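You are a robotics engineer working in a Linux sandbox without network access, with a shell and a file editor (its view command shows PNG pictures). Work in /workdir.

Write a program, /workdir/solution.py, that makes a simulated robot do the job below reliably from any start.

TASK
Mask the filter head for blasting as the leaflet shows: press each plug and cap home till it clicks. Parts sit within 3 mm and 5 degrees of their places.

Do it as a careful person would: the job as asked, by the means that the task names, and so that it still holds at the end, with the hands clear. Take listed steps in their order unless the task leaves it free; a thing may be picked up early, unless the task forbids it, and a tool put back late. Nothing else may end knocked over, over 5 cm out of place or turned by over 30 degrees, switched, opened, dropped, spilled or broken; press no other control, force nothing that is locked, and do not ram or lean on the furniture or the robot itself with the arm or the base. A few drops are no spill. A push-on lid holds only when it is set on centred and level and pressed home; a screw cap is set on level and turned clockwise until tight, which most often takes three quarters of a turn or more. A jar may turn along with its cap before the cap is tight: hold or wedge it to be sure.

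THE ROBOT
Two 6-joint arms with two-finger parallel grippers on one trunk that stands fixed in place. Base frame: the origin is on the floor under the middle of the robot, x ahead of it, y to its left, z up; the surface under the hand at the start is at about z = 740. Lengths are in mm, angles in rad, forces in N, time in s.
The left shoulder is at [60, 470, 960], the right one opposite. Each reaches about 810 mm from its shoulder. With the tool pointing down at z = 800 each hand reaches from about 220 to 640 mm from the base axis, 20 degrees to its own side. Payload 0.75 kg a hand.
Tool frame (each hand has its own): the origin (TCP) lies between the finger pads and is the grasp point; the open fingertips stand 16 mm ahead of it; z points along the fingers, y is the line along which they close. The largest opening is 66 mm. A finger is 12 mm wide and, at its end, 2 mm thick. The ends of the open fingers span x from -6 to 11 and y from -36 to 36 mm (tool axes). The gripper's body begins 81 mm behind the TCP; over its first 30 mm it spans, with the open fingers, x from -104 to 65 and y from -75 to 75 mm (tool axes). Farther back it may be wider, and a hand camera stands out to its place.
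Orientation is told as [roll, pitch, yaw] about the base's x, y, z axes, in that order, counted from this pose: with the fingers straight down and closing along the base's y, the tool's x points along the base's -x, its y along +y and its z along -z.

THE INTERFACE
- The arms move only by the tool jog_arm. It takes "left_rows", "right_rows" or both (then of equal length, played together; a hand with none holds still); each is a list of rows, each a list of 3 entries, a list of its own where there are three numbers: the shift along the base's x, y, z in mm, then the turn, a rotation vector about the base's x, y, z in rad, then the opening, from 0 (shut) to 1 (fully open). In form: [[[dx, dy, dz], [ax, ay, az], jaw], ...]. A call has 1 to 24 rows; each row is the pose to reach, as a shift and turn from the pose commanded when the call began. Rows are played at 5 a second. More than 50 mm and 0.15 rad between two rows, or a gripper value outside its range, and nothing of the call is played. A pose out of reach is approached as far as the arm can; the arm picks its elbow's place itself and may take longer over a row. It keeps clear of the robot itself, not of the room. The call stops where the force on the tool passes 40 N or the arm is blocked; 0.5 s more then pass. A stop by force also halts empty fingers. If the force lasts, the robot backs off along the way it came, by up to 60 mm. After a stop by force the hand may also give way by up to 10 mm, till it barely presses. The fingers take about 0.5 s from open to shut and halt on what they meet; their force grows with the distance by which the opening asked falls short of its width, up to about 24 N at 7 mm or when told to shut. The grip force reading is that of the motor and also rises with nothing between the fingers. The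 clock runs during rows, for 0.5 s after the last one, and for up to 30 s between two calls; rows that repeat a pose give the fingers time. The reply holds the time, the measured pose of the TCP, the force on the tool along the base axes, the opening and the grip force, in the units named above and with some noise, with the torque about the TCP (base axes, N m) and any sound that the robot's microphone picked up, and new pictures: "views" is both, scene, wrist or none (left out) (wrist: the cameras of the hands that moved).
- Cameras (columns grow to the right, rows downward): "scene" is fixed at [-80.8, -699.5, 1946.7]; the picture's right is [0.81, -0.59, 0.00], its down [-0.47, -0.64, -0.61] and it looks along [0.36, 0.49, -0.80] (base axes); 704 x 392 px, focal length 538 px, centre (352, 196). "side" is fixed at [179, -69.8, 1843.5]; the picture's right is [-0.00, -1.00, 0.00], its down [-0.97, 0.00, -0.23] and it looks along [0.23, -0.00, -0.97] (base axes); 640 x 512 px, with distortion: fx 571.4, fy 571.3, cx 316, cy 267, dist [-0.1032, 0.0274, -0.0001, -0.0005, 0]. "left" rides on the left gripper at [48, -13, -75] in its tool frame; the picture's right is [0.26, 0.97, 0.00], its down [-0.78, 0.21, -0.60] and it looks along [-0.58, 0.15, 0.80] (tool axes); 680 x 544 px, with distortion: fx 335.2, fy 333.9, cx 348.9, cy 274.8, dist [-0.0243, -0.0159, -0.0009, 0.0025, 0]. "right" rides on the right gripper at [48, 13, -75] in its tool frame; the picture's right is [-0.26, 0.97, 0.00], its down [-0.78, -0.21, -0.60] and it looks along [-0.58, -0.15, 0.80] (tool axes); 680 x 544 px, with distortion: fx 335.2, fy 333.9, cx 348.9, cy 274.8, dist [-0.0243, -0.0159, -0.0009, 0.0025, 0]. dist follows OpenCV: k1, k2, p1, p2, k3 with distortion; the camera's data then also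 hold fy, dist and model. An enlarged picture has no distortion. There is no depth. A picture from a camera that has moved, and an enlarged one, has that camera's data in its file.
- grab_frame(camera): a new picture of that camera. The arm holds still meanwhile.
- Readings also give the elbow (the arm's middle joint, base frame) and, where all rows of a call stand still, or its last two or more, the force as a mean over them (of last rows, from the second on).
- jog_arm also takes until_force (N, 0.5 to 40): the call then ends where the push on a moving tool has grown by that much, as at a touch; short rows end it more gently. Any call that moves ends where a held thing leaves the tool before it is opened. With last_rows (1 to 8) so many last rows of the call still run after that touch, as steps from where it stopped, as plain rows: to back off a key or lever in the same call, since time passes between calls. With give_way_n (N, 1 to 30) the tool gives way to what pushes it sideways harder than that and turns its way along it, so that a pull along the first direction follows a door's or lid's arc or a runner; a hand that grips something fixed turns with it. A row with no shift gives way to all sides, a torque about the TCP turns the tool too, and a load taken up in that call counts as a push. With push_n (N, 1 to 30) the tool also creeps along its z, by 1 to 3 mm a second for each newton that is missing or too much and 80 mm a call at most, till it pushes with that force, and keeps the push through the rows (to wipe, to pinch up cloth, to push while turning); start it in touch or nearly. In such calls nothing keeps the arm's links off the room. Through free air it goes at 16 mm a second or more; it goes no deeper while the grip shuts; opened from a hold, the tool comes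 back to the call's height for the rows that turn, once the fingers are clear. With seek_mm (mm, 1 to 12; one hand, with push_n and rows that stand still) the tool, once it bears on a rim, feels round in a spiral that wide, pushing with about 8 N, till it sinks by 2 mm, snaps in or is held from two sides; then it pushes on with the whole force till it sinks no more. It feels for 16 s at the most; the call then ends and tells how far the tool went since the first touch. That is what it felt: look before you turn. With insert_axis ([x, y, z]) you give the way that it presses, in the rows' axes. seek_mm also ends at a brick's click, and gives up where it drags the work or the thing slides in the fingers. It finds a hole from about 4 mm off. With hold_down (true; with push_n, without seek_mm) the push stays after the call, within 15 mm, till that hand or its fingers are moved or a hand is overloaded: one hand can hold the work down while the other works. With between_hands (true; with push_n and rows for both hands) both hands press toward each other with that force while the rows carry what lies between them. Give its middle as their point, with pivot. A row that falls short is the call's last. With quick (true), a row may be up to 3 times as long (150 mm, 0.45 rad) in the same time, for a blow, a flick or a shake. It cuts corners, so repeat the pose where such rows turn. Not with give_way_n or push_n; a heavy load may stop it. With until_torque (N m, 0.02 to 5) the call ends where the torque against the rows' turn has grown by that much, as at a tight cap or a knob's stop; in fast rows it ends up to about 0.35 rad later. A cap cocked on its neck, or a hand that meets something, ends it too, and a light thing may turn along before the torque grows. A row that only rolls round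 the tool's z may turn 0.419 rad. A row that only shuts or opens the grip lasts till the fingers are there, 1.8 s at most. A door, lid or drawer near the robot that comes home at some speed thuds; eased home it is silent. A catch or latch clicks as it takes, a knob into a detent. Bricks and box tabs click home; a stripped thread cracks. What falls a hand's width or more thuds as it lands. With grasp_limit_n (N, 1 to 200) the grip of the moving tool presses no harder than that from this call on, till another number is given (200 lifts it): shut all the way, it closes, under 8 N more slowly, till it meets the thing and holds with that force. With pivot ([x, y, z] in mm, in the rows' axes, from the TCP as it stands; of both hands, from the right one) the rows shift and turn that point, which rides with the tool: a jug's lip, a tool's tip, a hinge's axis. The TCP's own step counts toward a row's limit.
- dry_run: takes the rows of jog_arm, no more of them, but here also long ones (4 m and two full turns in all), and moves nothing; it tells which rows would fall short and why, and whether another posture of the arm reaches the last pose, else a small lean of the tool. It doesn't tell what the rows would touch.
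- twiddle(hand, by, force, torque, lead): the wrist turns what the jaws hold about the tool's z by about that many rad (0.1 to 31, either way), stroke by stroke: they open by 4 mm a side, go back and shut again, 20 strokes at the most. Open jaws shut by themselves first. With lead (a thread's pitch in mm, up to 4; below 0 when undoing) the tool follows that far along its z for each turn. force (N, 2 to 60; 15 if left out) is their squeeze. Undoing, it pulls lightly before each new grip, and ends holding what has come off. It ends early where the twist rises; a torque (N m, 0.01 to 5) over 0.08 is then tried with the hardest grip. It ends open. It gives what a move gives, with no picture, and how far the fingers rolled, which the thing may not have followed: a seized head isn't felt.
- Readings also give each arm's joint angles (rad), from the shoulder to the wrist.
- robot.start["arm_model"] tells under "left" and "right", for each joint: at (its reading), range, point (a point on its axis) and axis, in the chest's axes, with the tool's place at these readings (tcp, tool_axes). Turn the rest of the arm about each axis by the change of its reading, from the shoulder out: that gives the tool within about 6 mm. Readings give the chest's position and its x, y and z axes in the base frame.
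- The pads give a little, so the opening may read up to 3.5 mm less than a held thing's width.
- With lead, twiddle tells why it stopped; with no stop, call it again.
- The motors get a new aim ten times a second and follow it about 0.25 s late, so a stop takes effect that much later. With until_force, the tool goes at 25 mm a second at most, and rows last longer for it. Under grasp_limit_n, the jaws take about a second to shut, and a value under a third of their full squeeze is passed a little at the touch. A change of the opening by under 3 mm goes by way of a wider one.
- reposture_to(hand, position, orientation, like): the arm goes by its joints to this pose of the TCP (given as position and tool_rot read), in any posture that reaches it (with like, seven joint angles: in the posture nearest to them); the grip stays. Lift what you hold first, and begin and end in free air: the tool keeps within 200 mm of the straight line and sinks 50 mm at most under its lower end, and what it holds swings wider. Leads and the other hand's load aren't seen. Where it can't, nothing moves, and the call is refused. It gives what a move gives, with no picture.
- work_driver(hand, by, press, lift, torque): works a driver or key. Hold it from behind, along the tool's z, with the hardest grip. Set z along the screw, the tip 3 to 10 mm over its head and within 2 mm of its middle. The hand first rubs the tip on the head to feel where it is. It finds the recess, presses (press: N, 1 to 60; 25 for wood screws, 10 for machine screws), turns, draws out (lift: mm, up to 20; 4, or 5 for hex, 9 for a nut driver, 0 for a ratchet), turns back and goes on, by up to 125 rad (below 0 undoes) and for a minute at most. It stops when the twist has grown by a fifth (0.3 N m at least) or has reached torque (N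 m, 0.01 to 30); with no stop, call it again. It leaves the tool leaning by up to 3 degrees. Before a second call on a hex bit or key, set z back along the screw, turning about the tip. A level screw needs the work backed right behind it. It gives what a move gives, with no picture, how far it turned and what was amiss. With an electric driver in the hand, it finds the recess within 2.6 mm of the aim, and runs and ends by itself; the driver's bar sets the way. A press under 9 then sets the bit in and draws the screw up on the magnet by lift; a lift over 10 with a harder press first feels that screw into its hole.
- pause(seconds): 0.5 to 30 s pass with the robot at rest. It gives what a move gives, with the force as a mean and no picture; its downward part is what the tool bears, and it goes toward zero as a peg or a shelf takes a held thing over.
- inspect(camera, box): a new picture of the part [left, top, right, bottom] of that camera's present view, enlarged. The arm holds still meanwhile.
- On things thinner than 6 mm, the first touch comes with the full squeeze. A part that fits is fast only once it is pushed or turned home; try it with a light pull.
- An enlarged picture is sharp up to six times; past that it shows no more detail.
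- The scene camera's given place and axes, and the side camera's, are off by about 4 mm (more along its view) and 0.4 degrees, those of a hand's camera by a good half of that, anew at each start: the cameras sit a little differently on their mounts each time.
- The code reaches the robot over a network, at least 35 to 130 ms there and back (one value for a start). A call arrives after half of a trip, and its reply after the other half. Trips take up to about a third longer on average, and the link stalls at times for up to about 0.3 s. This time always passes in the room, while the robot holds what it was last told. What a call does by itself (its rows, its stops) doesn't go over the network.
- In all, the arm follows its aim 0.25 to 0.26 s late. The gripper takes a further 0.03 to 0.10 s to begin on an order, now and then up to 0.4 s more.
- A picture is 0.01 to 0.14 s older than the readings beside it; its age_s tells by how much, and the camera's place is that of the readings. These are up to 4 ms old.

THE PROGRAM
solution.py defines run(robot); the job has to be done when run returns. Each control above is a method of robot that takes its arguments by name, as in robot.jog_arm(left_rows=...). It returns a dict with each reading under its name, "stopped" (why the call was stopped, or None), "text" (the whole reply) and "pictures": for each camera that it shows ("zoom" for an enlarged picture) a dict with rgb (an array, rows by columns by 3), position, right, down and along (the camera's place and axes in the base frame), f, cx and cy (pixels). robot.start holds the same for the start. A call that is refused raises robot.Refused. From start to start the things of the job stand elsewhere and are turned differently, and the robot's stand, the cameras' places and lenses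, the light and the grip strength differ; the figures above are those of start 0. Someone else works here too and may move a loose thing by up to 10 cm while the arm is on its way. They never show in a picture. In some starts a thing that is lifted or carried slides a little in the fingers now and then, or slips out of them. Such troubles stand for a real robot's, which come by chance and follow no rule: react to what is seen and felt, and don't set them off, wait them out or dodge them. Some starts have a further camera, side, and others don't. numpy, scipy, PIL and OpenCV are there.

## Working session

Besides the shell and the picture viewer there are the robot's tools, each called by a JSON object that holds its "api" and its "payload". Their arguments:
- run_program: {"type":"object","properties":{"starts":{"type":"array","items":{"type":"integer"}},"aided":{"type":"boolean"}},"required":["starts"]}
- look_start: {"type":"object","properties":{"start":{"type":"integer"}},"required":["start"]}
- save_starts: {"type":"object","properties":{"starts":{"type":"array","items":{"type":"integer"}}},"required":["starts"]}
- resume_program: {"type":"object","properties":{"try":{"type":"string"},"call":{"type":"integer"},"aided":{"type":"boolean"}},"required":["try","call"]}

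Start 0 reads:
t: 0.0
left_position: [325.8, 137.6, 1052.0]
left_tool_rot: [0.017, 0.014, -0.002]
left_ft_force: [-0.6, -0.9, -0.3]
left_wrist_torque: [-0.02, -0.04, 0.01]
left_gripper_width: 66.1
left_gripper_force: 0.0
left_joint angles: [0.897, 0.244, 0.0, 1.276, 0.0, 1.644, 0.894]
left_elbow: [140.7, 368.8, 1236.6]
right_position: [259.5, -129.6, 1075.9]
right_tool_rot: [-0.019, 0.01, 0.005]
right_ft_force: [-0.1, -0.9, -0.8]
right_wrist_torque: [0.03, -0.01, -0.03]
right_gripper_width: 66.3
right_gripper_force: 0.1
right_joint angles: [1.042, 0.136, 0.0, 1.346, 0.0, 1.681, 1.035]
right_elbow: [110.9, -383.5, 1250.5]
chest position: [-0.0, -0.2, 960.0]
chest axes: [[1.0, 0.0004, 0.0], [-0.0004, 1.0, 0.0], [0.0, 0.0, 1.0]]
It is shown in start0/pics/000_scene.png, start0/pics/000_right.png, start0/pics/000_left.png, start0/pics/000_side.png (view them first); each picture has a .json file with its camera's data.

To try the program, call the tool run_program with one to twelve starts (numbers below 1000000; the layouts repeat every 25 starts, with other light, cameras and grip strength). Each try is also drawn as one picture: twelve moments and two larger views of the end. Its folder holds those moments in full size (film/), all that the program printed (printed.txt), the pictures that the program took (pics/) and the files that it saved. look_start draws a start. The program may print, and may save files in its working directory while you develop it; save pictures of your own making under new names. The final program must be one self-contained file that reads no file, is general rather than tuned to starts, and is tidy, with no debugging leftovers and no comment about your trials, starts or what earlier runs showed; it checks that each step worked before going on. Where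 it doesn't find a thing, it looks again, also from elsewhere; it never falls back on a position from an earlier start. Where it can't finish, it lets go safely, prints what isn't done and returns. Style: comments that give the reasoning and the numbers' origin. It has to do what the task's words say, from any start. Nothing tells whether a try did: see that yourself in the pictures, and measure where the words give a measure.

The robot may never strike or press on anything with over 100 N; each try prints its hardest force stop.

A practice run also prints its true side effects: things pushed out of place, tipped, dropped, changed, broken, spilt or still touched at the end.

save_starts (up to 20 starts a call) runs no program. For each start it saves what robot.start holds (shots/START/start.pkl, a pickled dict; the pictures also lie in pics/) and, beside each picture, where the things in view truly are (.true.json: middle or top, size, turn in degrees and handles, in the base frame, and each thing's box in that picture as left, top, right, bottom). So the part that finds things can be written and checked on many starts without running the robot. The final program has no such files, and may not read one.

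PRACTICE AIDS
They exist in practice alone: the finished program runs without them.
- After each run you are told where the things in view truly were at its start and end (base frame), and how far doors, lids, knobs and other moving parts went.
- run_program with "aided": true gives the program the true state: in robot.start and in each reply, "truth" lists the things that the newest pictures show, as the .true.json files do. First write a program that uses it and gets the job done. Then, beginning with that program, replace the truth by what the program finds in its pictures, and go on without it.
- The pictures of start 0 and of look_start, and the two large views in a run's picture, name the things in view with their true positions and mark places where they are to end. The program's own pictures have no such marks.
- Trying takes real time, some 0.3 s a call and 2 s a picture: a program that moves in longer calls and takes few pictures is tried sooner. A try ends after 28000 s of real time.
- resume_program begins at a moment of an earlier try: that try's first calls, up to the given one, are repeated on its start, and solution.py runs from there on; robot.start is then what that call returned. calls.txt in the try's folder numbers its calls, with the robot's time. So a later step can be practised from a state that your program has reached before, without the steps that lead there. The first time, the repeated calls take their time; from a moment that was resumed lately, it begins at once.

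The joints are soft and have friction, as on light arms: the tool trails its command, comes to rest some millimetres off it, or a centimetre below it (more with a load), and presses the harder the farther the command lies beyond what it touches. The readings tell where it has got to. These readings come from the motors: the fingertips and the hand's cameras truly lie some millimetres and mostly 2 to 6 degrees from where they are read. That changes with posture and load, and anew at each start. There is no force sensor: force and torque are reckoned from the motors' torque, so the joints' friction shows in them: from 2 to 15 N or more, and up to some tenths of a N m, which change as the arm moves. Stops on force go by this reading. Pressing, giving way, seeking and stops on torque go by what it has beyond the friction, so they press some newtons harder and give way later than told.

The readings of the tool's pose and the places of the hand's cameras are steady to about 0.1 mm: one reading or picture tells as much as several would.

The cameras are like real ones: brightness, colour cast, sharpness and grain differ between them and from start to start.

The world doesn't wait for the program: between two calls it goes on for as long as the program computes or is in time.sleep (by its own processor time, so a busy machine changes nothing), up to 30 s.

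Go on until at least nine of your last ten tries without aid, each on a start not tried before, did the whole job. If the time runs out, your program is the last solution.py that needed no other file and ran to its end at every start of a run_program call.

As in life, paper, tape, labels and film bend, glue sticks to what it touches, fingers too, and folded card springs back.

```bash
cd /workdir; ls -laR . | head -50; cat start0/pics/*.json; nproc; python3 -c "import cv2, scipy, numpy; print(cv2.__version__, scipy.__version__, numpy.__version__)"
```

```text
.:
total 16
drwxr-xr-x  4 agent agent 4096 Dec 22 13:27 .
drwxr-xr-x 22 root  root  4096 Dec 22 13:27 ..
drwxr-xr-x  2 agent agent 4096 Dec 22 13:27 pics
drwxr-xr-x  3 agent agent 4096 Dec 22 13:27 start0

./pics:
total 8
drwxr-xr-x 2 agent agent 4096 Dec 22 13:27 .
drwxr-xr-x 4 agent agent 4096 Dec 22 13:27 ..

./start0:
total 12
drwxr-xr-x 3 agent agent 4096 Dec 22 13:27 .
drwxr-xr-x 4 agent agent 4096 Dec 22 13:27 ..
drwxr-xr-x 2 agent agent 4096 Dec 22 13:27 pics

./start0/pics:
total 1692
drwxr-xr-x 2 agent agent   4096 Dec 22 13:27 .
drwxr-xr-x 3 agent agent   4096 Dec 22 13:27 ..
-rw-r--r-- 1 agent agent    276 Jan  1  1970 000_left.json
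-rw-r--r-- 1 agent agent 457240 Jan  1  1970 000_left.png
-rw-r--r-- 1 agent agent    279 Jan  1  1970 000_right.json
-rw-r--r-- 1 agent agent 438895 Jan  1  1970 000_right.png
-rw-r--r-- 1 agent agent    196 Jan  1  1970 000_scene.json
-rw-r--r-- 1 agent agent 369077 Jan  1  1970 000_scene.png
-rw-r--r-- 1 agent agent    272 Jan  1  1970 000_side.json
-rw-r--r-- 1 agent agent 431472 Jan  1  1970 000_side.png
{"position": [278.9, 123.5, 1127.8], "right": [-0.2544, 0.9669, 0.0194], "down": [0.7847, 0.1947, 0.5884], "along": [0.5652, 0.1649, -0.8083], "f": 335.2, "cx": 348.9, "cy": 274.8, "fy": 333.9, "dist": [-0.0243, -0.0159, -0.0009, 0.0025, 0], "model": "radial", "age_s": 0.055}{"position": [212.0, -116.2, 1151.6], "right": [0.2497, 0.9681, -0.0217], "down": [0.7839, -0.1889, 0.5914], "along": [0.5684, -0.1647, -0.8061], "f": 335.2, "cx": 348.9, "cy": 274.8, "fy": 333.9, "dist": [-0.0243, -0.0159, -0.0009, 0.0025, 0], "model": "radial", "age_s": 0.027}{"position": [-80.8, -699.5, 1946.7], "right": [0.8071, -0.5904, 0.0], "down": [-0.4699, -0.6424, -0.6054], "along": [0.3575, 0.4886, -0.7959], "f": 538.5, "cx": 352.0, "cy": 196.0, "age_s": 0.03}{"position": [179.0, -69.8, 1843.5], "right": [-0.0041, -1.0, 0.0], "down": [-0.9724, 0.004, -0.2333], "along": [0.2333, -0.001, -0.9724], "f": 571.4, "cx": 316.0, "cy": 267.0, "fy": 571.3, "dist": [-0.1032, 0.0274, -0.0001, -0.0005, 0], "model": "radial", "age_s": 0.025}2
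4.12.0 1.16.1 2.3.5
```

View /workdir/start0/pics/000_scene.png

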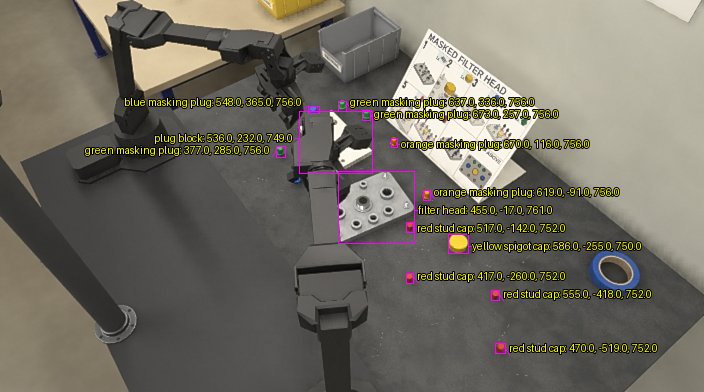

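View /workdir/start0/pics/000_right.png

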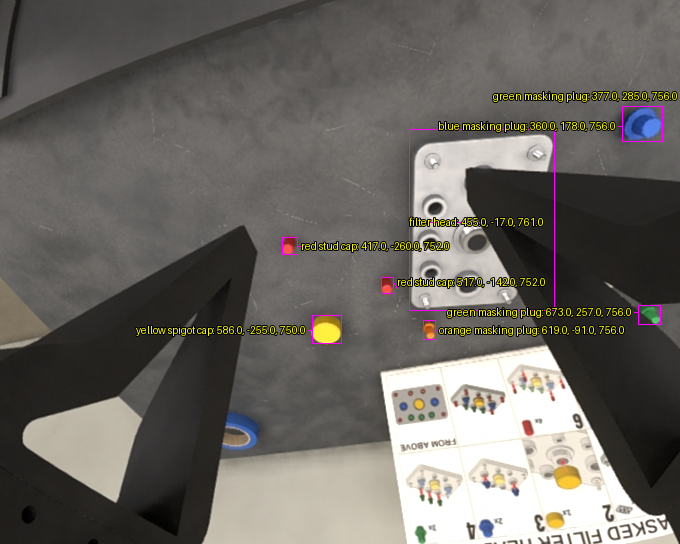

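View /workdir/start0/pics/000_left.png

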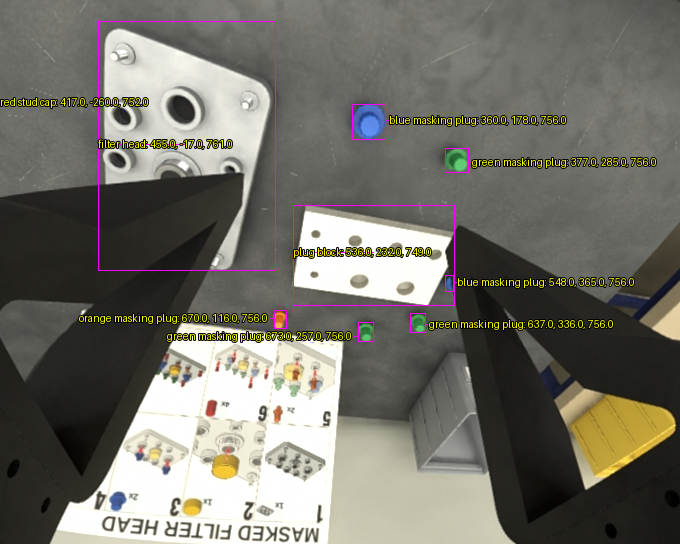

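View /workdir/start0/pics/000_side.png

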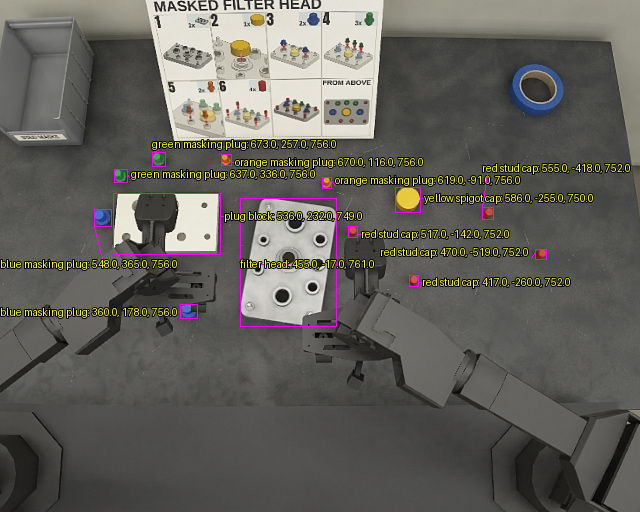

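{"api": "save_starts", "payload": {"starts": [0,1,2,3,4,5,6,7,8,9,10,11,12,13,14,15,16,17,18,19]}}

```text
shots/0: start.pkl, pics/000_scene.true.json, pics/000_right.true.json, pics/000_left.true.json, pics/000_side.true.json
shots/1: start.pkl, pics/000_scene.true.json, pics/000_right.true.json, pics/000_left.true.json, pics/000_side.true.json
shots/2: start.pkl, pics/000_scene.true.json, pics/000_right.true.json, pics/000_left.true.json, pics/000_side.true.json
shots/3: start.pkl, pics/000_scene.true.json, pics/000_right.true.json, pics/000_left.true.json, pics/000_side.true.json
shots/4: start.pkl, pics/000_scene.true.json, pics/000_right.true.json, pics/000_left.true.json, pics/000_side.true.json
shots/5: start.pkl, pics/000_scene.true.json, pics/000_right.true.json, pics/000_left.true.json, pics/000_side.true.json
shots/6: start.pkl, pics/000_scene.true.json, pics/000_right.true.json, pics/000_left.true.json, pics/000_side.true.json
shots/7: start.pkl, pics/000_scene.true.json, pics/000_right.true.json, pics/000_left.true.json, pics/000_side.true.json
shots/8: start.pkl, pics/000_scene.true.json, pics/000_right.true.json, pics/000_left.true.json, pics/000_side.true.json
shots/9: start.pkl, pics/000_scene.true.json, pics/000_right.true.json, pics/000_left.true.json, pics/000_side.true.json
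shots/10: start.pkl, pics/000_scene.true.json, pics/000_right.true.json, pics/000_left.true.json, pics/000_side.true.json
shots/11: start.pkl, pics/000_scene.true.json, pics/000_right.true.json, pics/000_left.true.json, pics/000_side.true.json
shots/12: start.pkl, pics/000_scene.true.json, pics/000_right.true.json, pics/000_left.true.json, pics/000_side.true.json
shots/13: start.pkl, pics/000_scene.true.json, pics/000_right.true.json, pics/000_left.true.json, pics/000_side.true.json
shots/14: start.pkl, pics/000_scene.true.json, pics/000_right.true.json, pics/000_left.true.json, pics/000_side.true.json
shots/15: start.pkl, pics/000_scene.true.json, pics/000_right.true.json, pics/000_left.true.json, pics/000_side.true.json
shots/16: start.pkl, pics/000_scene.true.json, pics/000_right.true.json, pics/000_left.true.json, pics/000_side.true.json
shots/17: start.pkl, pics/000_scene.true.json, pics/000_right.true.json, pics/000_left.true.json, pics/000_side.true.json
shots/18: start.pkl, pics/000_scene.true.json, pics/000_right.true.json, pics/000_left.true.json, pics/000_side.true.json
shots/19: start.pkl, pics/000_scene.true.json, pics/000_right.true.json, pics/000_left.true.json, pics/000_side.true.json
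```

{"api": "save_starts", "payload": {"starts": [20,21,22,23,24,25,26,27,28,29,30,31,32,33,34,35,36,37,38,39]}}

```text
shots/20: start.pkl, pics/000_scene.true.json, pics/000_right.true.json, pics/000_left.true.json, pics/000_side.true.json
shots/21: start.pkl, pics/000_scene.true.json, pics/000_right.true.json, pics/000_left.true.json, pics/000_side.true.json
shots/22: start.pkl, pics/000_scene.true.json, pics/000_right.true.json, pics/000_left.true.json, pics/000_side.true.json
shots/23: start.pkl, pics/000_scene.true.json, pics/000_right.true.json, pics/000_left.true.json, pics/000_side.true.json
shots/24: start.pkl, pics/000_scene.true.json, pics/000_right.true.json, pics/000_left.true.json, pics/000_side.true.json
shots/25: start.pkl, pics/000_scene.true.json, pics/000_right.true.json, pics/000_left.true.json, pics/000_side.true.json
shots/26: start.pkl, pics/000_scene.true.json, pics/000_right.true.json, pics/000_left.true.json, pics/000_side.true.json
shots/27: start.pkl, pics/000_scene.true.json, pics/000_right.true.json, pics/000_left.true.json, pics/000_side.true.json
shots/28: start.pkl, pics/000_scene.true.json, pics/000_right.true.json, pics/000_left.true.json, pics/000_side.true.json
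shots/29: start.pkl, pics/000_scene.true.json, pics/000_right.true.json, pics/000_left.true.json, pics/000_side.true.json
shots/30: start.pkl, pics/000_scene.true.json, pics/000_right.true.json, pics/000_left.true.json, pics/000_side.true.json
shots/31: start.pkl, pics/000_scene.true.json, pics/000_right.true.json, pics/000_left.true.json, pics/000_side.true.json
shots/32: start.pkl, pics/000_scene.true.json, pics/000_right.true.json, pics/000_left.true.json, pics/000_side.true.json
shots/33: start.pkl, pics/000_scene.true.json, pics/000_right.true.json, pics/000_left.true.json, pics/000_side.true.json
shots/34: start.pkl, pics/000_scene.true.json, pics/000_right.true.json, pics/000_left.true.json, pics/000_side.true.json
shots/35: start.pkl, pics/000_scene.true.json, pics/000_right.true.json, pics/000_left.true.json, pics/000_side.true.json
shots/36: start.pkl, pics/000_scene.true.json, pics/000_right.true.json, pics/000_left.true.json, pics/000_side.true.json
shots/37: start.pkl, pics/000_scene.true.json, pics/000_right.true.json, pics/000_left.true.json, pics/000_side.true.json
shots/38: start.pkl, pics/000_scene.true.json, pics/000_right.true.json, pics/000_left.true.json, pics/000_side.true.json
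shots/39: start.pkl, pics/000_scene.true.json, pics/000_right.true.json, pics/000_left.true.json, pics/000_side.true.json
```

```bash
cd /workdir; ls shots/0 shots/0/pics; cat shots/0/pics/000_scene.true.json; echo; cat shots/0/pics/000_side.true.json; echo; python3 -c "
import pickle
s=pickle.load(open('shots/0/start.pkl','rb'))
for k,v in s.items():
    if k!='pictures': print(k,':',v)
for k,v in s['pictures'].items():
    print(k,{a:(b if a!='rgb' else b.shape) for a,b in v.items()})
"
```

```text
shots/0:
pics
start.pkl

shots/0/pics:
000_left.json
000_left.png
000_left.true.json
000_right.json
000_right.png
000_right.true.json
000_scene.json
000_scene.png
000_scene.true.json
000_side.json
000_side.png
000_side.true.json
{"time_s": 0.0, "things": [{"name": "filter head", "centre": [455.0, -17.0, 761.0], "size": [244.0, 156.0, 43.0], "yaw": 171.0, "tilt": 0, "foot_top_z": [740.0, 783.0], "box": [338, 171, 414, 243]}, {"name": "yellow spigot cap", "centre": [586.0, -255.0, 750.0], "size": [47.0, 47.0, 21.0], "yaw": 173.0, "tilt": 0, "foot_top_z": [740.0, 761.0], "box": [448, 234, 468, 253]}, {"name": "blue masking plug", "centre": [548.0, 365.0, 756.0], "size": [35.0, 35.0, 32.0], "yaw": 63.0, "tilt": 0, "foot_top_z": [740.0, 772.0], "box": [308, 106, 319, 113]}, {"name": "blue masking plug", "centre": [360.0, 178.0, 756.0], "size": [35.0, 35.0, 32.0], "yaw": -175.0, "tilt": 0, "foot_top_z": [740.0, 772.0]}, {"name": "green masking plug", "centre": [377.0, 285.0, 756.0], "size": [25.0, 25.0, 32.0], "yaw": -27.0, "tilt": 0, "foot_top_z": [740.0, 772.0], "box": [276, 146, 285, 157]}, {"name": "green masking plug", "centre": [637.0, 336.0, 756.0], "size": [25.0, 25.0, 32.0], "yaw": -76.0, "tilt": 0, "foot_top_z": [740.0, 772.0], "box": [338, 101, 346, 111]}, {"name": "green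 masking plug", "centre": [673.0, 257.0, 756.0], "size": [25.0, 25.0, 32.0], "yaw": 12.0, "tilt": 0, "foot_top_z": [740.0, 772.0], "box": [362, 110, 370, 120]}, {"name": "orange masking plug", "centre": [619.0, -91.0, 756.0], "size": [19.0, 19.0, 32.0], "yaw": -23.0, "tilt": 0, "foot_top_z": [740.0, 772.0], "box": [423, 190, 430, 200]}, {"name": "orange masking plug", "centre": [670.0, 116.0, 756.0], "size": [19.0, 19.0, 32.0], "yaw": 106.0, "tilt": 0, "foot_top_z": [740.0, 772.0], "box": [391, 138, 397, 147]}, {"name": "red stud cap", "centre": [517.0, -142.0, 752.0], "size": [16.0, 16.0, 24.0], "yaw": 88.0, "tilt": 0, "foot_top_z": [740.0, 764.0], "box": [406, 222, 413, 232]}, {"name": "red stud cap", "centre": [470.0, -519.0, 752.0], "size": [16.0, 16.0, 24.0], "yaw": 52.0, "tilt": 0, "foot_top_z": [740.0, 764.0], "box": [495, 343, 505, 353]}, {"name": "red stud cap", "centre": [555.0, -418.0, 752.0], "size": [16.0, 16.0, 24.0], "yaw": -112.0, "tilt": 0, "foot_top_z": [740.0, 764.0], "box": [491, 290, 499, 300]}, {"name": "red stud cap", "centre": [417.0, -260.0, 752.0], "size": [16.0, 16.0, 24.0], "yaw": -158.0, "tilt": 0, "foot_top_z": [740.0, 764.0], "box": [406, 273, 413, 283]}, {"name": "plug block", "centre": [536.0, 232.0, 749.0], "size": [207.0, 122.0, 18.0], "yaw": -90.0, "tilt": 0, "foot_top_z": [740.0, 758.0], "box": [299, 111, 372, 173]}]}
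{"time_s": 0.0, "things": [{"name": "filter head", "centre": [455.0, -17.0, 761.0], "size": [244.0, 156.0, 43.0], "yaw": 171.0, "tilt": 0, "foot_top_z": [740.0, 783.0], "box": [240, 198, 336, 326]}, {"name": "yellow spigot cap", "centre": [586.0, -255.0, 750.0], "size": [47.0, 47.0, 21.0], "yaw": 173.0, "tilt": 0, "foot_top_z": [740.0, 761.0], "box": [395, 187, 420, 212]}, {"name": "blue masking plug", "centre": [548.0, 365.0, 756.0], "size": [35.0, 35.0, 32.0], "yaw": 63.0, "tilt": 0, "foot_top_z": [740.0, 772.0], "box": [94, 209, 111, 226]}, {"name": "blue masking plug", "centre": [360.0, 178.0, 756.0], "size": [35.0, 35.0, 32.0], "yaw": -175.0, "tilt": 0, "foot_top_z": [740.0, 772.0], "box": [180, 304, 197, 318]}, {"name": "green masking plug", "centre": [377.0, 285.0, 756.0], "size": [25.0, 25.0, 32.0], "yaw": -27.0, "tilt": 0, "foot_top_z": [740.0, 772.0]}, {"name": "green masking plug", "centre": [637.0, 336.0, 756.0], "size": [25.0, 25.0, 32.0], "yaw": -76.0, "tilt": 0, "foot_top_z": [740.0, 772.0], "box": [114, 169, 127, 182]}, {"name": "green masking plug", "centre": [673.0, 257.0, 756.0], "size": [25.0, 25.0, 32.0], "yaw": 12.0, "tilt": 0, "foot_top_z": [740.0, 772.0], "box": [152, 152, 165, 166]}, {"name": "orange masking plug", "centre": [619.0, -91.0, 756.0], "size": [19.0, 19.0, 32.0], "yaw": -23.0, "tilt": 0, "foot_top_z": [740.0, 772.0], "box": [322, 177, 331, 188]}, {"name": "orange masking plug", "centre": [670.0, 116.0, 756.0], "size": [19.0, 19.0, 32.0], "yaw": 106.0, "tilt": 0, "foot_top_z": [740.0, 772.0], "box": [221, 154, 231, 165]}, {"name": "red stud cap", "centre": [517.0, -142.0, 752.0], "size": [16.0, 16.0, 24.0], "yaw": 88.0, "tilt": 0, "foot_top_z": [740.0, 764.0], "box": [348, 226, 357, 237]}, {"name": "red stud cap", "centre": [470.0, -519.0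, 752.0], "size": [16.0, 16.0, 24.0], "yaw": 52.0, "tilt": 0, "foot_top_z": [740.0, 764.0], "box": [535, 249, 546, 259]}, {"name": "red stud cap", "centre": [555.0, -418.0, 752.0], "size": [16.0, 16.0, 24.0], "yaw": -112.0, "tilt": 0, "foot_top_z": [740.0, 764.0], "box": [482, 207, 493, 219]}, {"name": "red stud cap", "centre": [417.0, -260.0, 752.0], "size": [16.0, 16.0, 24.0], "yaw": -158.0, "tilt": 0, "foot_top_z": [740.0, 764.0], "box": [409, 275, 418, 286]}, {"name": "plug block", "centre": [536.0, 232.0, 749.0], "size": [207.0, 122.0, 18.0], "yaw": -90.0, "tilt": 0, "foot_top_z": [740.0, 758.0], "box": [113, 193, 220, 254]}]}
stopped : None
text : t: 0.0
left_position: [325.8, 137.6, 1052.0]
left_tool_rot: [0.017, 0.014, -0.002]
left_ft_force: [-0.6, -0.9, -0.3]
left_wrist_torque: [-0.02, -0.04, 0.01]
left_gripper_width: 66.1
left_gripper_force: 0.0
left_joint angles: [0.897, 0.244, 0.0, 1.276, 0.0, 1.644, 0.894]
left_elbow: [140.7, 368.8, 1236.6]
right_position: [259.5, -129.6, 1075.9]
right_tool_rot: [-0.019, 0.01, 0.005]
right_ft_force: [-0.1, -0.9, -0.8]
right_wrist_torque: [0.03, -0.01, -0.03]
right_gripper_width: 66.3
right_gripper_force: 0.1
right_joint angles: [1.042, 0.136, 0.0, 1.346, 0.0, 1.681, 1.035]
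right_elbow: [110.9, -383.5, 1250.5]
chest position: [-0.0, -0.2, 960.0]
chest axes: [[1.0, 0.0004, 0.0], [-0.0004, 1.0, 0.0], [0.0, 0.0, 1.0]]
t : 0.0
left_position : [325.8, 137.6, 1052.0]
left_tool_rot : [0.017, 0.014, -0.002]
left_ft_force : [-0.6, -0.9, -0.3]
left_wrist_torque : [-0.02, -0.04, 0.01]
left_gripper_width : 66.1
left_gripper_force : 0.0
left_joint angles : [0.897, 0.244, 0.0, 1.276, 0.0, 1.644, 0.894]
left_elbow : [140.7, 368.8, 1236.6]
right_position : [259.5, -129.6, 1075.9]
right_tool_rot : [-0.019, 0.01, 0.005]
right_ft_force : [-0.1, -0.9, -0.8]
right_wrist_torque : [0.03, -0.01, -0.03]
right_gripper_width : 66.3
right_gripper_force : 0.1
right_joint angles : [1.042, 0.136, 0.0, 1.346, 0.0, 1.681, 1.035]
right_elbow : [110.9, -383.5, 1250.5]
chest position : [-0.0, -0.2, 960.0]
chest axes : [[1.0, 0.0004, 0.0], [-0.0004, 1.0, 0.0], [0.0, 0.0, 1.0]]
arm_model : {'left': {'at': [0.89623, 0.24487, 0.0, 1.27531, 0.0007, 1.64375, 0.89308], 'range': [[-3.05433, 3.05433], [-1.81514, 1.22173], [0.0, 0.0], [0.03491, 3.10669], [-3.05433, 3.05433], [-1.8326, 2.19911], [-3.05433, 3.05433]], 'point': [[60.0, 470.0, -48.1], [60.0, 470.0, 0.0], [60.0, 470.0, 0.0], [141.5, 368.1, 276.6], [266.3, 212.1, 286.7], [328.6, 134.1, 291.8], [327.1, 135.8, 187.1]], 'axis': [[0.0, 0.0, -1.0], [0.781, 0.6245, 0.0], [0.0, 0.0, 0.0], [0.781, 0.6245, 0.0], [-0.6237, 0.78, -0.0506], [0.781, 0.6245, -0.0006], [0.0144, -0.017, 0.9998]], 'slides': [False, False, False, False, False, False, False], 'tcp': [325.8, 137.5, 92.1], 'tool_axes': [[-0.9999, 0.0024, 0.0137], [0.0026, 0.9999, 0.017], [-0.0136, 0.017, -0.9998]]}, 'right': {'at': [1.04109, 0.13648, 0.0, 1.34617, 0.00052, 1.6804, 1.03515], 'range': [[-3.05433, 3.05433], [-1.81514, 1.22173], [0.0, 0.0], [0.03491, 3.10669], [-3.05433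, 3.05433], [-1.8326, 2.19911], [-3.05433, 3.05433]], 'point': [[60.0, -470.0, -48.0], [60.0, -470.0, 0.0], [60.0, -470.0, 0.0], [110.4, -383.8, 289.1], [211.1, -211.9, 306.7], [261.4, -125.9, 315.5], [260.2, -127.9, 210.7]], 'axis': [[0.0, 0.0, 1.0], [-0.863, 0.5052, 0.0], [0.0, 0.0, 0.0], [-0.863, 0.5052, 0.0], [0.5033, 0.8597, 0.0879], [-0.863, 0.5052, 0.0005], [-0.0113, -0.0184, -0.9998]], 'slides': [False, False, False, False, False, False, False], 'tcp': [259.2, -129.6, 115.8], 'tool_axes': [[-0.9999, -0.0051, 0.0106], [-0.0053, 0.9998, -0.0183], [-0.0105, -0.0184, -0.9998]]}}
scene {'position': array([ -80.8, -699.5, 1946.7]), 'right': array([ 0.8071, -0.5904,  0.    ]), 'down': array([-0.4699, -0.6424, -0.6054]), 'along': array([ 0.3575,  0.4886, -0.7959]), 'f': 538.5, 'cx': 352.0, 'cy': 196.0, 'age_s': 0.03, 'rgb': (392, 704, 3)}
right {'position': array([ 212. , -116.2, 1151.6]), 'right': array([ 0.2497,  0.9681, -0.0217]), 'down': array([ 0.7839, -0.1889,  0.5914]), 'along': array([ 0.5684, -0.1647, -0.8061]), 'f': 335.2, 'cx': 348.9, 'cy': 274.8, 'fy': 333.9, 'dist': array([-0.0243, -0.0159, -0.0009,  0.0025,  0.    ]), 'model': 'radial', 'age_s': 0.027, 'rgb': (544, 680, 3)}
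left {'position': array([ 278.9,  123.5, 1127.8]), 'right': array([-0.2544,  0.9669,  0.0194]), 'down': array([0.7847, 0.1947, 0.5884]), 'along': array([ 0.5652,  0.1649, -0.8083]), 'f': 335.2, 'cx': 348.9, 'cy': 274.8, 'fy': 333.9, 'dist': array([-0.0243, -0.0159, -0.0009,  0.0025,  0.    ]), 'model': 'radial', 'age_s': 0.055, 'rgb': (544, 680, 3)}
side {'position': array([ 179. ,  -69.8, 1843.5]), 'right': array([-0.0041, -1.    ,  0.    ]), 'down': array([-0.9724,  0.004 , -0.2333]), 'along': array([ 0.2333, -0.001 , -0.9724]), 'f': 571.4, 'cx': 316.0, 'cy': 267.0, 'fy': 571.3, 'dist': array([-1.032e-01,  2.740e-02, -1.000e-04, -5.000e-04,  0.000e+00]), 'model': 'radial', 'age_s': 0.025, 'rgb': (512, 640, 3)}
```

```bash
cd /workdir; mkdir -p v; cat > layouts.py <<'E'
import pickle, json, glob, numpy as np, cv2
for s in range(40):
    st=pickle.load(open(f'shots/{s}/start.pkl','rb'))
    th=json.load(open(f'shots/{s}/pics/000_scene.true.json'))['things']
    print(s, list(st['pictures']), 'L',st['left_position'],'R',st['right_position'], 'chest', st['chest position'], st['arm_model']['left']['point'][1], st['arm_model']['right']['point'][1])
    print('    ', '; '.join(f"{t['name'].split()[0][:3]} {int(t['centre'][0])},{int(t['centre'][1])}" + (f" yaw{int(t['yaw'])} z{t['foot_top_z']} {t['size']}" if t['name'] in('filter head','plug block') else (f" z{t['foot_top_z'][0]}" if t['foot_top_z'][0]!=th[0]['foot_top_z'][0] else ''))+(f" TILT{t['tilt']}" if t['tilt'] else '') for t in th))
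E
python3 layouts.py
python3 - <<'E'
import pickle, numpy as np, cv2
for n in range(2):
    ims=[]
    for s in range(n*12,n*12+12):
        st=pickle.load(open(f'/workdir/shots/{s}/start.pkl','rb'))
        ims.append(st['pictures']['side']['rgb'][:400])
    g=np.vstack([np.hstack(ims[i*3:i*3+3]) for i in range(4)])
    cv2.imwrite(f'/workdir/v/side{n}.png',g[...,::-1])
E
```

```text
0 ['scene', 'right', 'left', 'side'] L [325.8, 137.6, 1052.0] R [259.5, -129.6, 1075.9] chest [-0.0, -0.2, 960.0] [60.0, 470.0, 0.0] [60.0, -470.0, 0.0]
     fil 455,-17 yaw171 z[740.0, 783.0] [244.0, 156.0, 43.0]; yel 586,-255; blu 548,365; blu 360,178; gre 377,285; gre 637,336; gre 673,257; ora 619,-91; ora 670,116; red 517,-142; red 470,-519; red 555,-418; red 417,-260; plu 536,232 yaw-90 z[740.0, 758.0] [207.0, 122.0, 18.0]
1 ['scene', 'right', 'left', 'side'] L [352.8, 344.6, 1053.1] R [348.8, -41.4, 1002.5] chest [-0.0, 0.1, 960.0] [60.0, 470.0, 0.0] [60.0, -470.0, 0.0]
     fil 420,98 yaw-176 z[740.0, 783.0] [244.0, 156.0, 43.0]; yel 419,-142; blu 342,408; blu 316,478; gre 493,232; gre 384,281; gre 610,500; ora 324,313; ora 551,-51; red 586,19; red 407,-310; red 486,-225; red 586,-309; plu 486,382 yaw-90 z[740.0, 758.0] [207.0, 122.0, 18.0]
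2 ['scene', 'right', 'left', 'side'] L [335.9, 110.3, 1008.5] R [329.2, -127.5, 1039.1] chest [-0.0, 0.1, 960.2] [60.0, 470.0, 0.0] [60.0, -470.0, 0.0]
     fil 571,-8 yaw-88 z[740.0, 783.0] [244.0, 156.0, 43.0]; yel 482,-187; blu 504,449; blu 313,308; gre 668,397; gre 416,150; gre 396,33; ora 557,434; ora 654,152; red 576,-248; red 451,-55; red 636,-326; red 708,-214; plu 536,282 yaw-90 z[740.0, 758.0] [207.0, 122.0, 18.0]
3 ['scene', 'right', 'left', 'side'] L [351.5, 26.7, 1004.3] R [334.3, -293.1, 1033.6] chest [0.1, 0.1, 960.1] [60.0, 470.0, 0.0] [60.0, -470.0, 0.0]
     fil 495,-150 yaw-90 z[740.0, 783.0] [244.0, 156.0, 43.0]; yel 442,-471; blu 623,-13; blu 502,303; gre 328,-46; gre 634,45; gre 629,-121; ora 330,-132; ora 340,-183; red 483,-312; red 556,-319; red 589,-404; red 361,-281; plu 486,131 yaw-90 z[740.0, 758.0] [207.0, 122.0, 18.0]
4 ['scene', 'right', 'left', 'side'] L [327.8, 131.5, 991.9] R [340.7, -91.0, 1005.4] chest [-0.1, 0.1, 960.0] [60.0, 470.0, 0.0] [60.0, -470.0, 0.0]
     fil 495,-50 yaw-90 z[740.0, 783.0] [244.0, 156.0, 43.0]; yel 565,-237; blu 596,118; blu 312,119; gre 584,248; gre 682,375; gre 430,411; ora 291,26; ora 336,-122; red 309,-28; red 331,-323; red 574,-320; red 353,-255; plu 486,232 yaw-90 z[740.0, 758.0] [207.0, 122.0, 18.0]
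5 ['scene', 'right', 'left', 'side'] L [335.2, 250.9, 1060.8] R [282.8, -54.6, 1033.9] chest [0.0, -0.0, 960.2] [60.0, 470.0, 0.0] [60.0, -470.0, 0.0]
     fil 503,113 yaw-91 z[740.0, 783.0] [244.0, 156.0, 43.0]; yel 491,-197; blu 606,375; blu 705,432; gre 622,449; gre 266,278; gre 338,164; ora 364,110; ora 614,157; red 463,-139; red 512,-106; red 517,-63; red 311,-155; plu 486,431 yaw-90 z[740.0, 758.0] [207.0, 122.0, 18.0]
6 ['scene', 'right', 'left', 'side'] L [278.6, 77.3, 1049.0] R [326.2, -135.4, 1013.0] chest [-0.0, -0.0, 959.9] [60.0, 470.0, 0.0] [60.0, -470.0, 0.0]
     fil 573,-7 yaw-80 z[740.0, 783.0] [244.0, 156.0, 43.0]; yel 410,-79; blu 363,345; blu 616,293; gre 674,206; gre 398,330 z731.0 TILT104; gre 332,61; ora 395,-11; ora 404,436; red 334,-239; red 559,-179; red 499,-274; red 609,-254; plu 515,272 yaw-92 z[740.0, 758.0] [207.0, 122.0, 18.0]
7 ['scene', 'right', 'left', 'side'] L [338.6, 101.3, 1014.2] R [323.1, -142.9, 1049.0] chest [0.0, 0.1, 960.0] [60.0, 470.0, 0.0] [60.0, -470.0, 0.0]
     fil 536,-110 yaw-90 z[740.0, 783.0] [244.0, 156.0, 43.0]; yel 326,-213; blu 630,123; blu 310,93; gre 717,366; gre 431,65; gre 639,454; ora 370,269; ora 540,66; red 384,-225; red 444,-471; red 505,-286; red 540,-372; plu 536,281 yaw-90 z[740.0, 758.0] [207.0, 122.0, 18.0]
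8 ['scene', 'right', 'left', 'side'] L [363.0, 206.9, 1022.4] R [320.0, -149.4, 1027.8] chest [-0.2, 0.1, 960.1] [60.0, 470.0, 0.0] [60.0, -470.0, 0.0]
     fil 569,-19 yaw-92 z[740.0, 783.0] [244.0, 156.0, 43.0]; yel 484,-232; blu 720,194; blu 309,332; gre 396,294; gre 648,201; gre 274,116; ora 664,397; ora 434,49; red 389,-279; red 484,-372; red 681,-432; red 402,-38; plu 536,282 yaw-90 z[740.0, 758.0] [207.0, 122.0, 18.0]
9 ['scene', 'right', 'left', 'side'] L [343.0, 83.7, 1006.7] R [359.4, -213.0, 1045.5] chest [0.1, -0.1, 959.9] [60.0, 470.0, 0.0] [60.0, -470.0, 0.0]
     fil 530,-36 yaw-83 z[740.0, 783.0] [244.0, 156.0, 43.0]; yel 433,-426; blu 559,396; blu 661,275; gre 479,428; gre 697,163; gre 345,-40; ora 370,56; ora 601,214; red 516,-328; red 562,-204; red 497,-206; red 396,-303; plu 486,231 yaw-90 z[740.0, 758.0] [207.0, 122.0, 18.0]; lea 742,-156
10 ['scene', 'right', 'left', 'side'] L [368.9, 195.8, 1030.4] R [331.9, -118.1, 997.0] chest [0.2, 0.1, 959.9] [60.0, 470.0, 0.0] [60.0, -470.0, 0.0]
     fil 499,53 yaw-27 z[740.0, 783.0] [244.0, 156.0, 43.0]; yel 579,-143; blu 666,290; blu 378,355; gre 699,350; gre 589,443; gre 292,410; ora 354,206; ora 628,392; red 612,-303; red 379,-200; red 516,-230; red 326,-207; plu 486,331 yaw-90 z[740.0, 758.0] [207.0, 122.0, 18.0]
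11 ['scene', 'right', 'left', 'side'] L [340.6, 91.5, 1000.4] R [423.8, -258.8, 977.9] chest [0.0, -0.1, 959.9] [60.0, 470.0, 0.0] [60.0, -470.0, 0.0]
     fil 422,-150 yaw16 z[740.0, 783.0] [244.0, 156.0, 43.0]; yel 621,-571; blu 634,191; blu 422,297; gre 346,203; gre 607,92; gre 393,125; ora 349,90; ora 580,-308; red 624,-211; red 505,-354; red 478,-291; red 311,-392; plu 486,131 yaw-90 z[740.0, 758.0] [207.0, 122.0, 18.0]; lea 755,-208
12 ['scene', 'right', 'left', 'side'] L [266.9, 113.3, 1065.1] R [314.1, -161.6, 1034.4] chest [-0.1, 0.0, 960.1] [60.0, 470.0, 0.0] [60.0, -470.0, 0.0]
     fil 495,-50 yaw-90 z[740.0, 783.0] [244.0, 156.0, 43.0]; yel 625,-30; blu 601,173; blu 417,415; gre 652,286; gre 342,-24; gre 295,156; ora 352,99; ora 301,112; red 492,-235; red 622,-214; red 311,-294; red 372,-315; plu 486,231 yaw-90 z[740.0, 758.0] [207.0, 122.0, 18.0]
13 ['scene', 'right', 'left', 'side'] L [339.6, 99.4, 1043.9] R [344.1, -237.0, 1030.4] chest [0.0, -0.0, 960.0] [60.0, 470.0, 0.0] [60.0, -470.0, 0.0]
     fil 402,-2 yaw150 z[740.0, 783.0] [244.0, 156.0, 43.0]; yel 483,-234; blu 396,455; blu 295,226; gre 342,348; gre 635,225; gre 338,169; ora 621,178; ora 681,192; red 530,-402; red 322,-270; red 566,-307; red 469,-468; plu 486,282 yaw-90 z[740.0, 758.0] [207.0, 122.0, 18.0]
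14 ['scene', 'right', 'left', 'side'] L [280.2, 70.3, 1054.9] R [315.5, -159.0, 1030.5] chest [0.0, 0.0, 960.0] [60.0, 470.0, 0.0] [60.0, -470.0, 0.0]
     fil 538,-30 yaw-70 z[740.0, 783.0] [244.0, 156.0, 43.0]; yel 570,-253; blu 708,250; blu 601,201; gre 350,216; gre 455,254 z747.0; gre 382,88; ora 349,-56; ora 396,391; red 410,-209; red 630,-402; red 597,-446; red 432,-335; plu 486,231 yaw-90 z[740.0, 758.0] [207.0, 122.0, 18.0]
15 ['scene', 'right', 'left', 'side'] L [425.2, 261.8, 1010.6] R [333.1, -115.2, 1024.9] chest [0.0, -0.0, 959.9] [60.0, 470.0, 0.0] [60.0, -470.0, 0.0]
     fil 424,66 yaw9 z[740.0, 783.0] [244.0, 156.0, 43.0]; yel 589,-353; blu 464,568; blu 592,155; gre 450,194; gre 325,346; gre 609,214; ora 562,219; ora 381,454; red 601,76; red 490,-236; red 441,-303; red 508,-116; plu 536,381 yaw-90 z[740.0, 758.0] [207.0, 122.0, 18.0]; lea 789,200
16 ['scene', 'right', 'left', 'side'] L [418.1, 350.9, 1083.1] R [286.8, -17.7, 989.6] chest [0.1, -0.1, 959.9] [60.0, 470.0, 0.0] [60.0, -470.0, 0.0]
     fil 396,172 yaw5 z[740.0, 783.0] [244.0, 156.0, 43.0]; yel 644,-133; blu 647,257; blu 403,341; gre 544,579 z733.0 TILT104; gre 678,490; gre 425,402; ora 632,442; ora 652,317; red 430,38; red 662,61; red 676,157; red 500,-108; plu 536,432 yaw-90 z[740.0, 758.0] [207.0, 122.0, 18.0]
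17 ['scene', 'right', 'left', 'side'] L [273.1, 96.1, 1059.8] R [260.5, -125.5, 1069.7] chest [-0.2, 0.1, 960.0] [60.0, 470.0, 0.0] [60.0, -470.0, 0.0]
     fil 397,-32 yaw-56 z[740.0, 783.0] [244.0, 156.0, 43.0]; yel 565,-225; blu 605,320; blu 604,152; gre 566,1; gre 279,156; gre 376,369; ora 347,223; ora 585,262; red 447,-458; red 467,-315; red 405,-244; red 631,-106; plu 486,231 yaw-90 z[740.0, 758.0] [207.0, 122.0, 18.0]
18 ['scene', 'right', 'left', 'side'] L [312.6, 166.8, 1060.8] R [342.9, -78.5, 1002.3] chest [0.1, -0.1, 960.1] [60.0, 470.0, 0.0] [60.0, -470.0, 0.0]
     fil 423,74 yaw-14 z[740.0, 783.0] [244.0, 156.0, 43.0]; yel 559,-345; blu 626,307; blu 336,353; gre 615,387; gre 597,161; gre 453,239; ora 370,565; ora 283,390; red 321,-238; red 367,-150; red 417,-131; red 465,-105; plu 486,382 yaw-90 z[740.0, 758.0] [207.0, 122.0, 18.0]
19 ['scene', 'right', 'left', 'side'] L [331.7, 121.9, 1004.9] R [426.1, -217.3, 980.6] chest [0.2, -0.1, 960.0] [60.0, 470.0, 0.0] [60.0, -470.0, 0.0]
     fil 418,-3 yaw59 z[740.0, 783.0] [244.0, 156.0, 43.0]; yel 482,-287; blu 331,211; blu 424,177 z730.0 TILT110; gre 653,258; gre 376,273; gre 394,198; ora 591,20; ora 423,482; red 581,-169; red 486,-404; red 623,-87; red 594,-330; plu 536,282 yaw-90 z[740.0, 758.0] [207.0, 122.0, 18.0]
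20 ['scene', 'right', 'left', 'side'] L [377.4, 179.6, 992.3] R [282.7, -54.7, 1047.0] chest [0.1, 0.0, 959.9] [60.0, 470.0, 0.0] [60.0, -470.0, 0.0]
     fil 548,67 yaw-94 z[740.0, 783.0] [244.0, 156.0, 43.0]; yel 539,-217; blu 412,187; blu 295,330; gre 267,191; gre 412,124; gre 357,236; ora 409,75; ora 392,10; red 377,-271; red 516,-303; red 631,-383; red 447,-96; plu 486,331 yaw-90 z[740.0, 758.0] [207.0, 122.0, 18.0]; lea 761,8
21 ['scene', 'right', 'left', 'side'] L [366.5, 202.0, 1043.7] R [330.7, -123.2, 1051.9] chest [0.1, -0.1, 960.1] [60.0, 470.0, 0.0] [60.0, -470.0, 0.0]
     fil 541,59 yaw-89 z[740.0, 783.0] [244.0, 156.0, 43.0]; yel 511,-122; blu 601,239; blu 300,300; gre 725,364; gre 661,540; gre 310,241; ora 432,408; ora 391,102; red 541,-215; red 620,-103; red 521,-304; red 367,-234; plu 536,381 yaw-90 z[740.0, 758.0] [207.0, 122.0, 18.0]
22 ['scene', 'right', 'left', 'side'] L [276.0, 87.2, 1076.7] R [268.9, -107.1, 1075.9] chest [0.0, -0.2, 960.0] [60.0, 470.0, 0.0] [60.0, -470.0, 0.0]
     fil 379,17 yaw-125 z[740.0, 783.0] [244.0, 156.0, 43.0]; yel 315,-215; blu 583,415; blu 281,222; gre 636,283; gre 565,33; gre 278,298; ora 514,275 z745.0 TILT7; ora 589,-69; red 617,-319; red 486,-195; red 539,-129; red 525,-359; plu 486,282 yaw-90 z[740.0, 758.0] [207.0, 122.0, 18.0]
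23 ['scene', 'right', 'left', 'side'] L [349.3, 49.2, 1033.6] R [404.1, -247.3, 989.4] chest [-0.1, 0.0, 959.9] [60.0, 470.0, 0.0] [60.0, -470.0, 0.0]
     fil 518,-63 yaw-3 z[740.0, 783.0] [244.0, 156.0, 43.0]; yel 492,-202; blu 607,270; blu 369,83; gre 549,454; gre 630,117; gre 573,56; ora 535,124 z735.0 TILT100; ora 370,443; red 398,-282; red 445,-281; red 360,-110; red 629,-294; plu 496,269 yaw-82 z[740.0, 758.0] [207.0, 122.0, 18.0]
24 ['scene', 'right', 'left', 'side'] L [373.5, 186.3, 1018.7] R [336.9, -102.7, 1028.7] chest [0.1, 0.0, 960.1] [60.0, 470.0, 0.0] [60.0, -470.0, 0.0]
     fil 543,19 yaw-72 z[740.0, 783.0] [244.0, 156.0, 43.0]; yel 439,-176; blu 371,367; blu 563,350 z736.0 TILT17; gre 388,153; gre 369,255 z731.0 TILT104; gre 620,206; ora 604,251; ora 429,495 z735.0 TILT100; red 687,-169; red 586,-262; red 404,-108; red 353,-229; plu 486,332 yaw-90 z[740.0, 758.0] [207.0, 122.0, 18.0]
25 ['scene', 'right', 'left', 'side'] L [371.7, 190.6, 1002.5] R [365.8, -201.2, 980.2] chest [0.1, -0.0, 959.9] [60.0, 470.0, 0.0] [60.0, -470.0, 0.0]
     fil 455,-17 yaw171 z[740.0, 783.0] [244.0, 156.0, 43.0]; yel 585,-256; blu 549,365; blu 361,178; gre 378,285; gre 638,335; gre 674,257; ora 619,-91; ora 670,116; red 517,-142; red 469,-520; red 555,-418; red 417,-260; plu 536,231 yaw-90 z[740.0, 758.0] [207.0, 122.0, 18.0]
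26 ['scene', 'right', 'left', 'side'] L [318.4, 272.5, 1082.1] R [350.5, -17.7, 986.1] chest [-0.1, 0.3, 960.1] [60.0, 470.0, 0.0] [60.0, -470.0, 0.0]
     fil 420,98 yaw-176 z[740.0, 783.0] [244.0, 156.0, 43.0]; yel 419,-142; blu 343,408; blu 316,478; gre 493,232; gre 384,280; gre 610,500; ora 324,313; ora 551,-51; red 586,18; red 407,-310; red 486,-225; red 586,-309; plu 486,381 yaw-90 z[740.0, 758.0] [207.0, 122.0, 18.0]; lea 761,54
27 ['scene', 'right', 'left', 'side'] L [276.2, 87.2, 1066.8] R [357.7, -216.5, 1066.4] chest [-0.0, 0.1, 960.1] [60.0, 470.0, 0.0] [60.0, -470.0, 0.0]
     fil 571,-8 yaw-88 z[740.0, 783.0] [244.0, 156.0, 43.0]; yel 482,-188; blu 504,448; blu 314,307; gre 668,396; gre 416,150; gre 396,33; ora 557,434; ora 654,151; red 576,-249; red 451,-55; red 636,-326; red 707,-214
28 ['scene', 'right', 'left', 'side'] L [340.7, 93.1, 1037.4] R [351.1, -226.4, 1021.6] chest [0.0, 0.0, 960.1] [60.0, 470.0, 0.0] [60.0, -470.0, 0.0]
     fil 495,-150 yaw-90 z[740.0, 783.0] [244.0, 156.0, 43.0]; yel 442,-471; blu 623,-13; blu 502,303; gre 328,-46; gre 634,45; gre 629,-121; ora 330,-132; ora 340,-183; red 483,-312; red 556,-319; red 589,-404; red 361,-281; plu 486,131 yaw-90 z[740.0, 758.0] [207.0, 122.0, 18.0]
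29 ['scene', 'right', 'left', 'side'] L [366.9, 198.9, 987.2] R [329.0, -128.4, 1020.0] chest [0.1, -0.1, 960.1] [60.0, 470.0, 0.0] [60.0, -470.0, 0.0]
     fil 495,-50 yaw-90 z[740.0, 783.0] [244.0, 156.0, 43.0]; yel 564,-237; blu 596,118; blu 312,119; gre 584,247; gre 682,375; gre 430,411; ora 291,25; ora 336,-122; red 309,-28; red 331,-324; red 574,-320; red 353,-255; plu 486,231 yaw-90 z[740.0, 758.0] [207.0, 122.0, 18.0]
30 ['scene', 'right', 'left', 'side'] L [349.3, 229.8, 1020.9] R [338.6, -97.9, 1036.0] chest [-0.2, -0.0, 960.0] [60.0, 470.0, 0.0] [60.0, -470.0, 0.0]
     fil 503,113 yaw-91 z[740.0, 783.0] [244.0, 156.0, 43.0]; yel 491,-197; blu 606,375; blu 705,432; gre 622,449; gre 266,278; gre 338,164; ora 364,110; ora 614,157; red 463,-139; red 512,-106; red 517,-63; red 311,-155; plu 486,431 yaw-90 z[740.0, 758.0] [207.0, 122.0, 18.0]
31 ['scene', 'right', 'left', 'side'] L [330.5, 123.7, 993.7] R [374.7, -182.7, 974.7] chest [-0.2, 0.0, 960.0] [60.0, 470.0, 0.0] [60.0, -470.0, 0.0]
     fil 573,-7 yaw-80 z[740.0, 783.0] [244.0, 156.0, 43.0]; yel 410,-79; blu 363,345; blu 616,293; gre 674,206; gre 398,330 z731.0 TILT104; gre 332,61; ora 395,-11; ora 404,436; red 334,-239; red 559,-179; red 499,-274; red 609,-254; plu 515,272 yaw-92 z[740.0, 758.0] [207.0, 122.0, 18.0]
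32 ['scene', 'right', 'left', 'side'] L [328.8, 131.2, 1027.7] R [313.4, -163.2, 1048.6] chest [0.2, -0.1, 959.9] [60.0, 470.0, 0.0] [60.0, -470.0, 0.0]
     fil 536,-110 yaw-90 z[740.0, 783.0] [244.0, 156.0, 43.0]; yel 326,-213; blu 630,123; blu 310,93; gre 717,366; gre 431,65; gre 639,454; ora 370,269; ora 540,66; red 384,-225; red 444,-471; red 505,-285; red 540,-372; plu 536,282 yaw-90 z[740.0, 758.0] [207.0, 122.0, 18.0]
33 ['scene', 'right', 'left', 'side'] L [324.0, 142.1, 1013.7] R [328.7, -127.9, 989.1] chest [-0.1, 0.1, 959.9] [60.0, 470.0, 0.0] [60.0, -470.0, 0.0]
     fil 569,-19 yaw-92 z[740.0, 783.0] [244.0, 156.0, 43.0]; yel 484,-233; blu 720,194; blu 309,332; gre 396,294; gre 648,201; gre 275,116; ora 664,397; ora 434,49; red 388,-280; red 484,-373; red 681,-433; red 402,-39; plu 536,281 yaw-90 z[740.0, 758.0] [207.0, 122.0, 18.0]
34 ['scene', 'right', 'left', 'side'] L [285.7, 46.2, 1050.0] R [333.8, -252.0, 1020.6] chest [-0.0, -0.0, 959.9] [60.0, 470.0, 0.0] [60.0, -470.0, 0.0]
     fil 530,-36 yaw-83 z[740.0, 783.0] [244.0, 156.0, 43.0]; yel 433,-426; blu 559,396; blu 661,275; gre 479,428; gre 697,163; gre 345,-40; ora 370,56; ora 601,214; red 516,-328; red 562,-204; red 497,-206; red 396,-303; plu 486,231 yaw-90 z[740.0, 758.0] [207.0, 122.0, 18.0]
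35 ['scene', 'right', 'left', 'side'] L [319.2, 152.6, 1041.8] R [329.5, -124.8, 997.3] chest [0.1, -0.2, 960.0] [60.0, 470.0, 0.0] [60.0, -470.0, 0.0]
     fil 499,53 yaw-27 z[740.0, 783.0] [244.0, 156.0, 43.0]; yel 579,-143; blu 666,290; blu 378,355; gre 699,350; gre 589,443; gre 292,410; ora 354,206; ora 628,392; red 612,-303; red 379,-200; red 516,-230; red 326,-207; plu 486,331 yaw-90 z[740.0, 758.0] [207.0, 122.0, 18.0]
36 ['scene', 'right', 'left', 'side'] L [283.1, 57.2, 1055.1] R [407.0, -225.8, 998.5] chest [0.0, -0.0, 959.9] [60.0, 470.0, 0.0] [60.0, -470.0, 0.0]
     fil 422,-150 yaw16 z[740.0, 783.0] [244.0, 156.0, 43.0]; yel 621,-571; blu 634,191; blu 422,297; gre 346,203; gre 607,92; gre 393,125; ora 349,90; ora 580,-308; red 624,-211; red 505,-354; red 478,-291; red 311,-392; plu 486,131 yaw-90 z[740.0, 758.0] [207.0, 122.0, 18.0]; lea 755,-208
37 ['scene', 'right', 'left', 'side'] L [317.5, 156.8, 1026.7] R [403.9, -238.6, 980.5] chest [0.1, 0.1, 959.9] [60.0, 470.0, 0.0] [60.0, -470.0, 0.0]
     fil 495,-50 yaw-90 z[740.0, 783.0] [244.0, 156.0, 43.0]; yel 625,-30; blu 601,173; blu 417,415; gre 652,286; gre 342,-24; gre 295,156; ora 352,99; ora 301,112; red 492,-235; red 622,-214; red 311,-294; red 372,-315; plu 486,231 yaw-90 z[740.0, 758.0] [207.0, 122.0, 18.0]
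38 ['scene', 'right', 'left', 'side'] L [281.2, 68.6, 1053.7] R [360.7, -210.3, 1059.4] chest [-0.2, -0.1, 960.1] [60.0, 470.0, 0.0] [60.0, -470.0, 0.0]
     fil 402,-2 yaw150 z[740.0, 783.0] [244.0, 156.0, 43.0]; yel 483,-235; blu 397,455; blu 295,226; gre 342,347; gre 635,225; gre 338,169; ora 621,178; ora 681,191; red 530,-402; red 322,-270; red 566,-307; red 469,-468; plu 486,281 yaw-90 z[740.0, 758.0] [207.0, 122.0, 18.0]
39 ['scene', 'right', 'left', 'side'] L [341.1, 90.6, 982.1] R [426.1, -272.8, 1015.9] chest [-0.0, 0.0, 960.0] [60.0, 470.0, 0.0] [60.0, -470.0, 0.0]
     fil 538,-30 yaw-70 z[740.0, 783.0] [244.0, 156.0, 43.0]; yel 570,-253; blu 708,250; blu 601,201; gre 350,216; gre 455,254 z747.0; gre 382,88; ora 349,-56; ora 396,391; red 410,-209; red 630,-402; red 597,-446; red 432,-335; plu 486,231 yaw-90 z[740.0, 758.0] [207.0, 122.0, 18.0]; lea 783,-77
```

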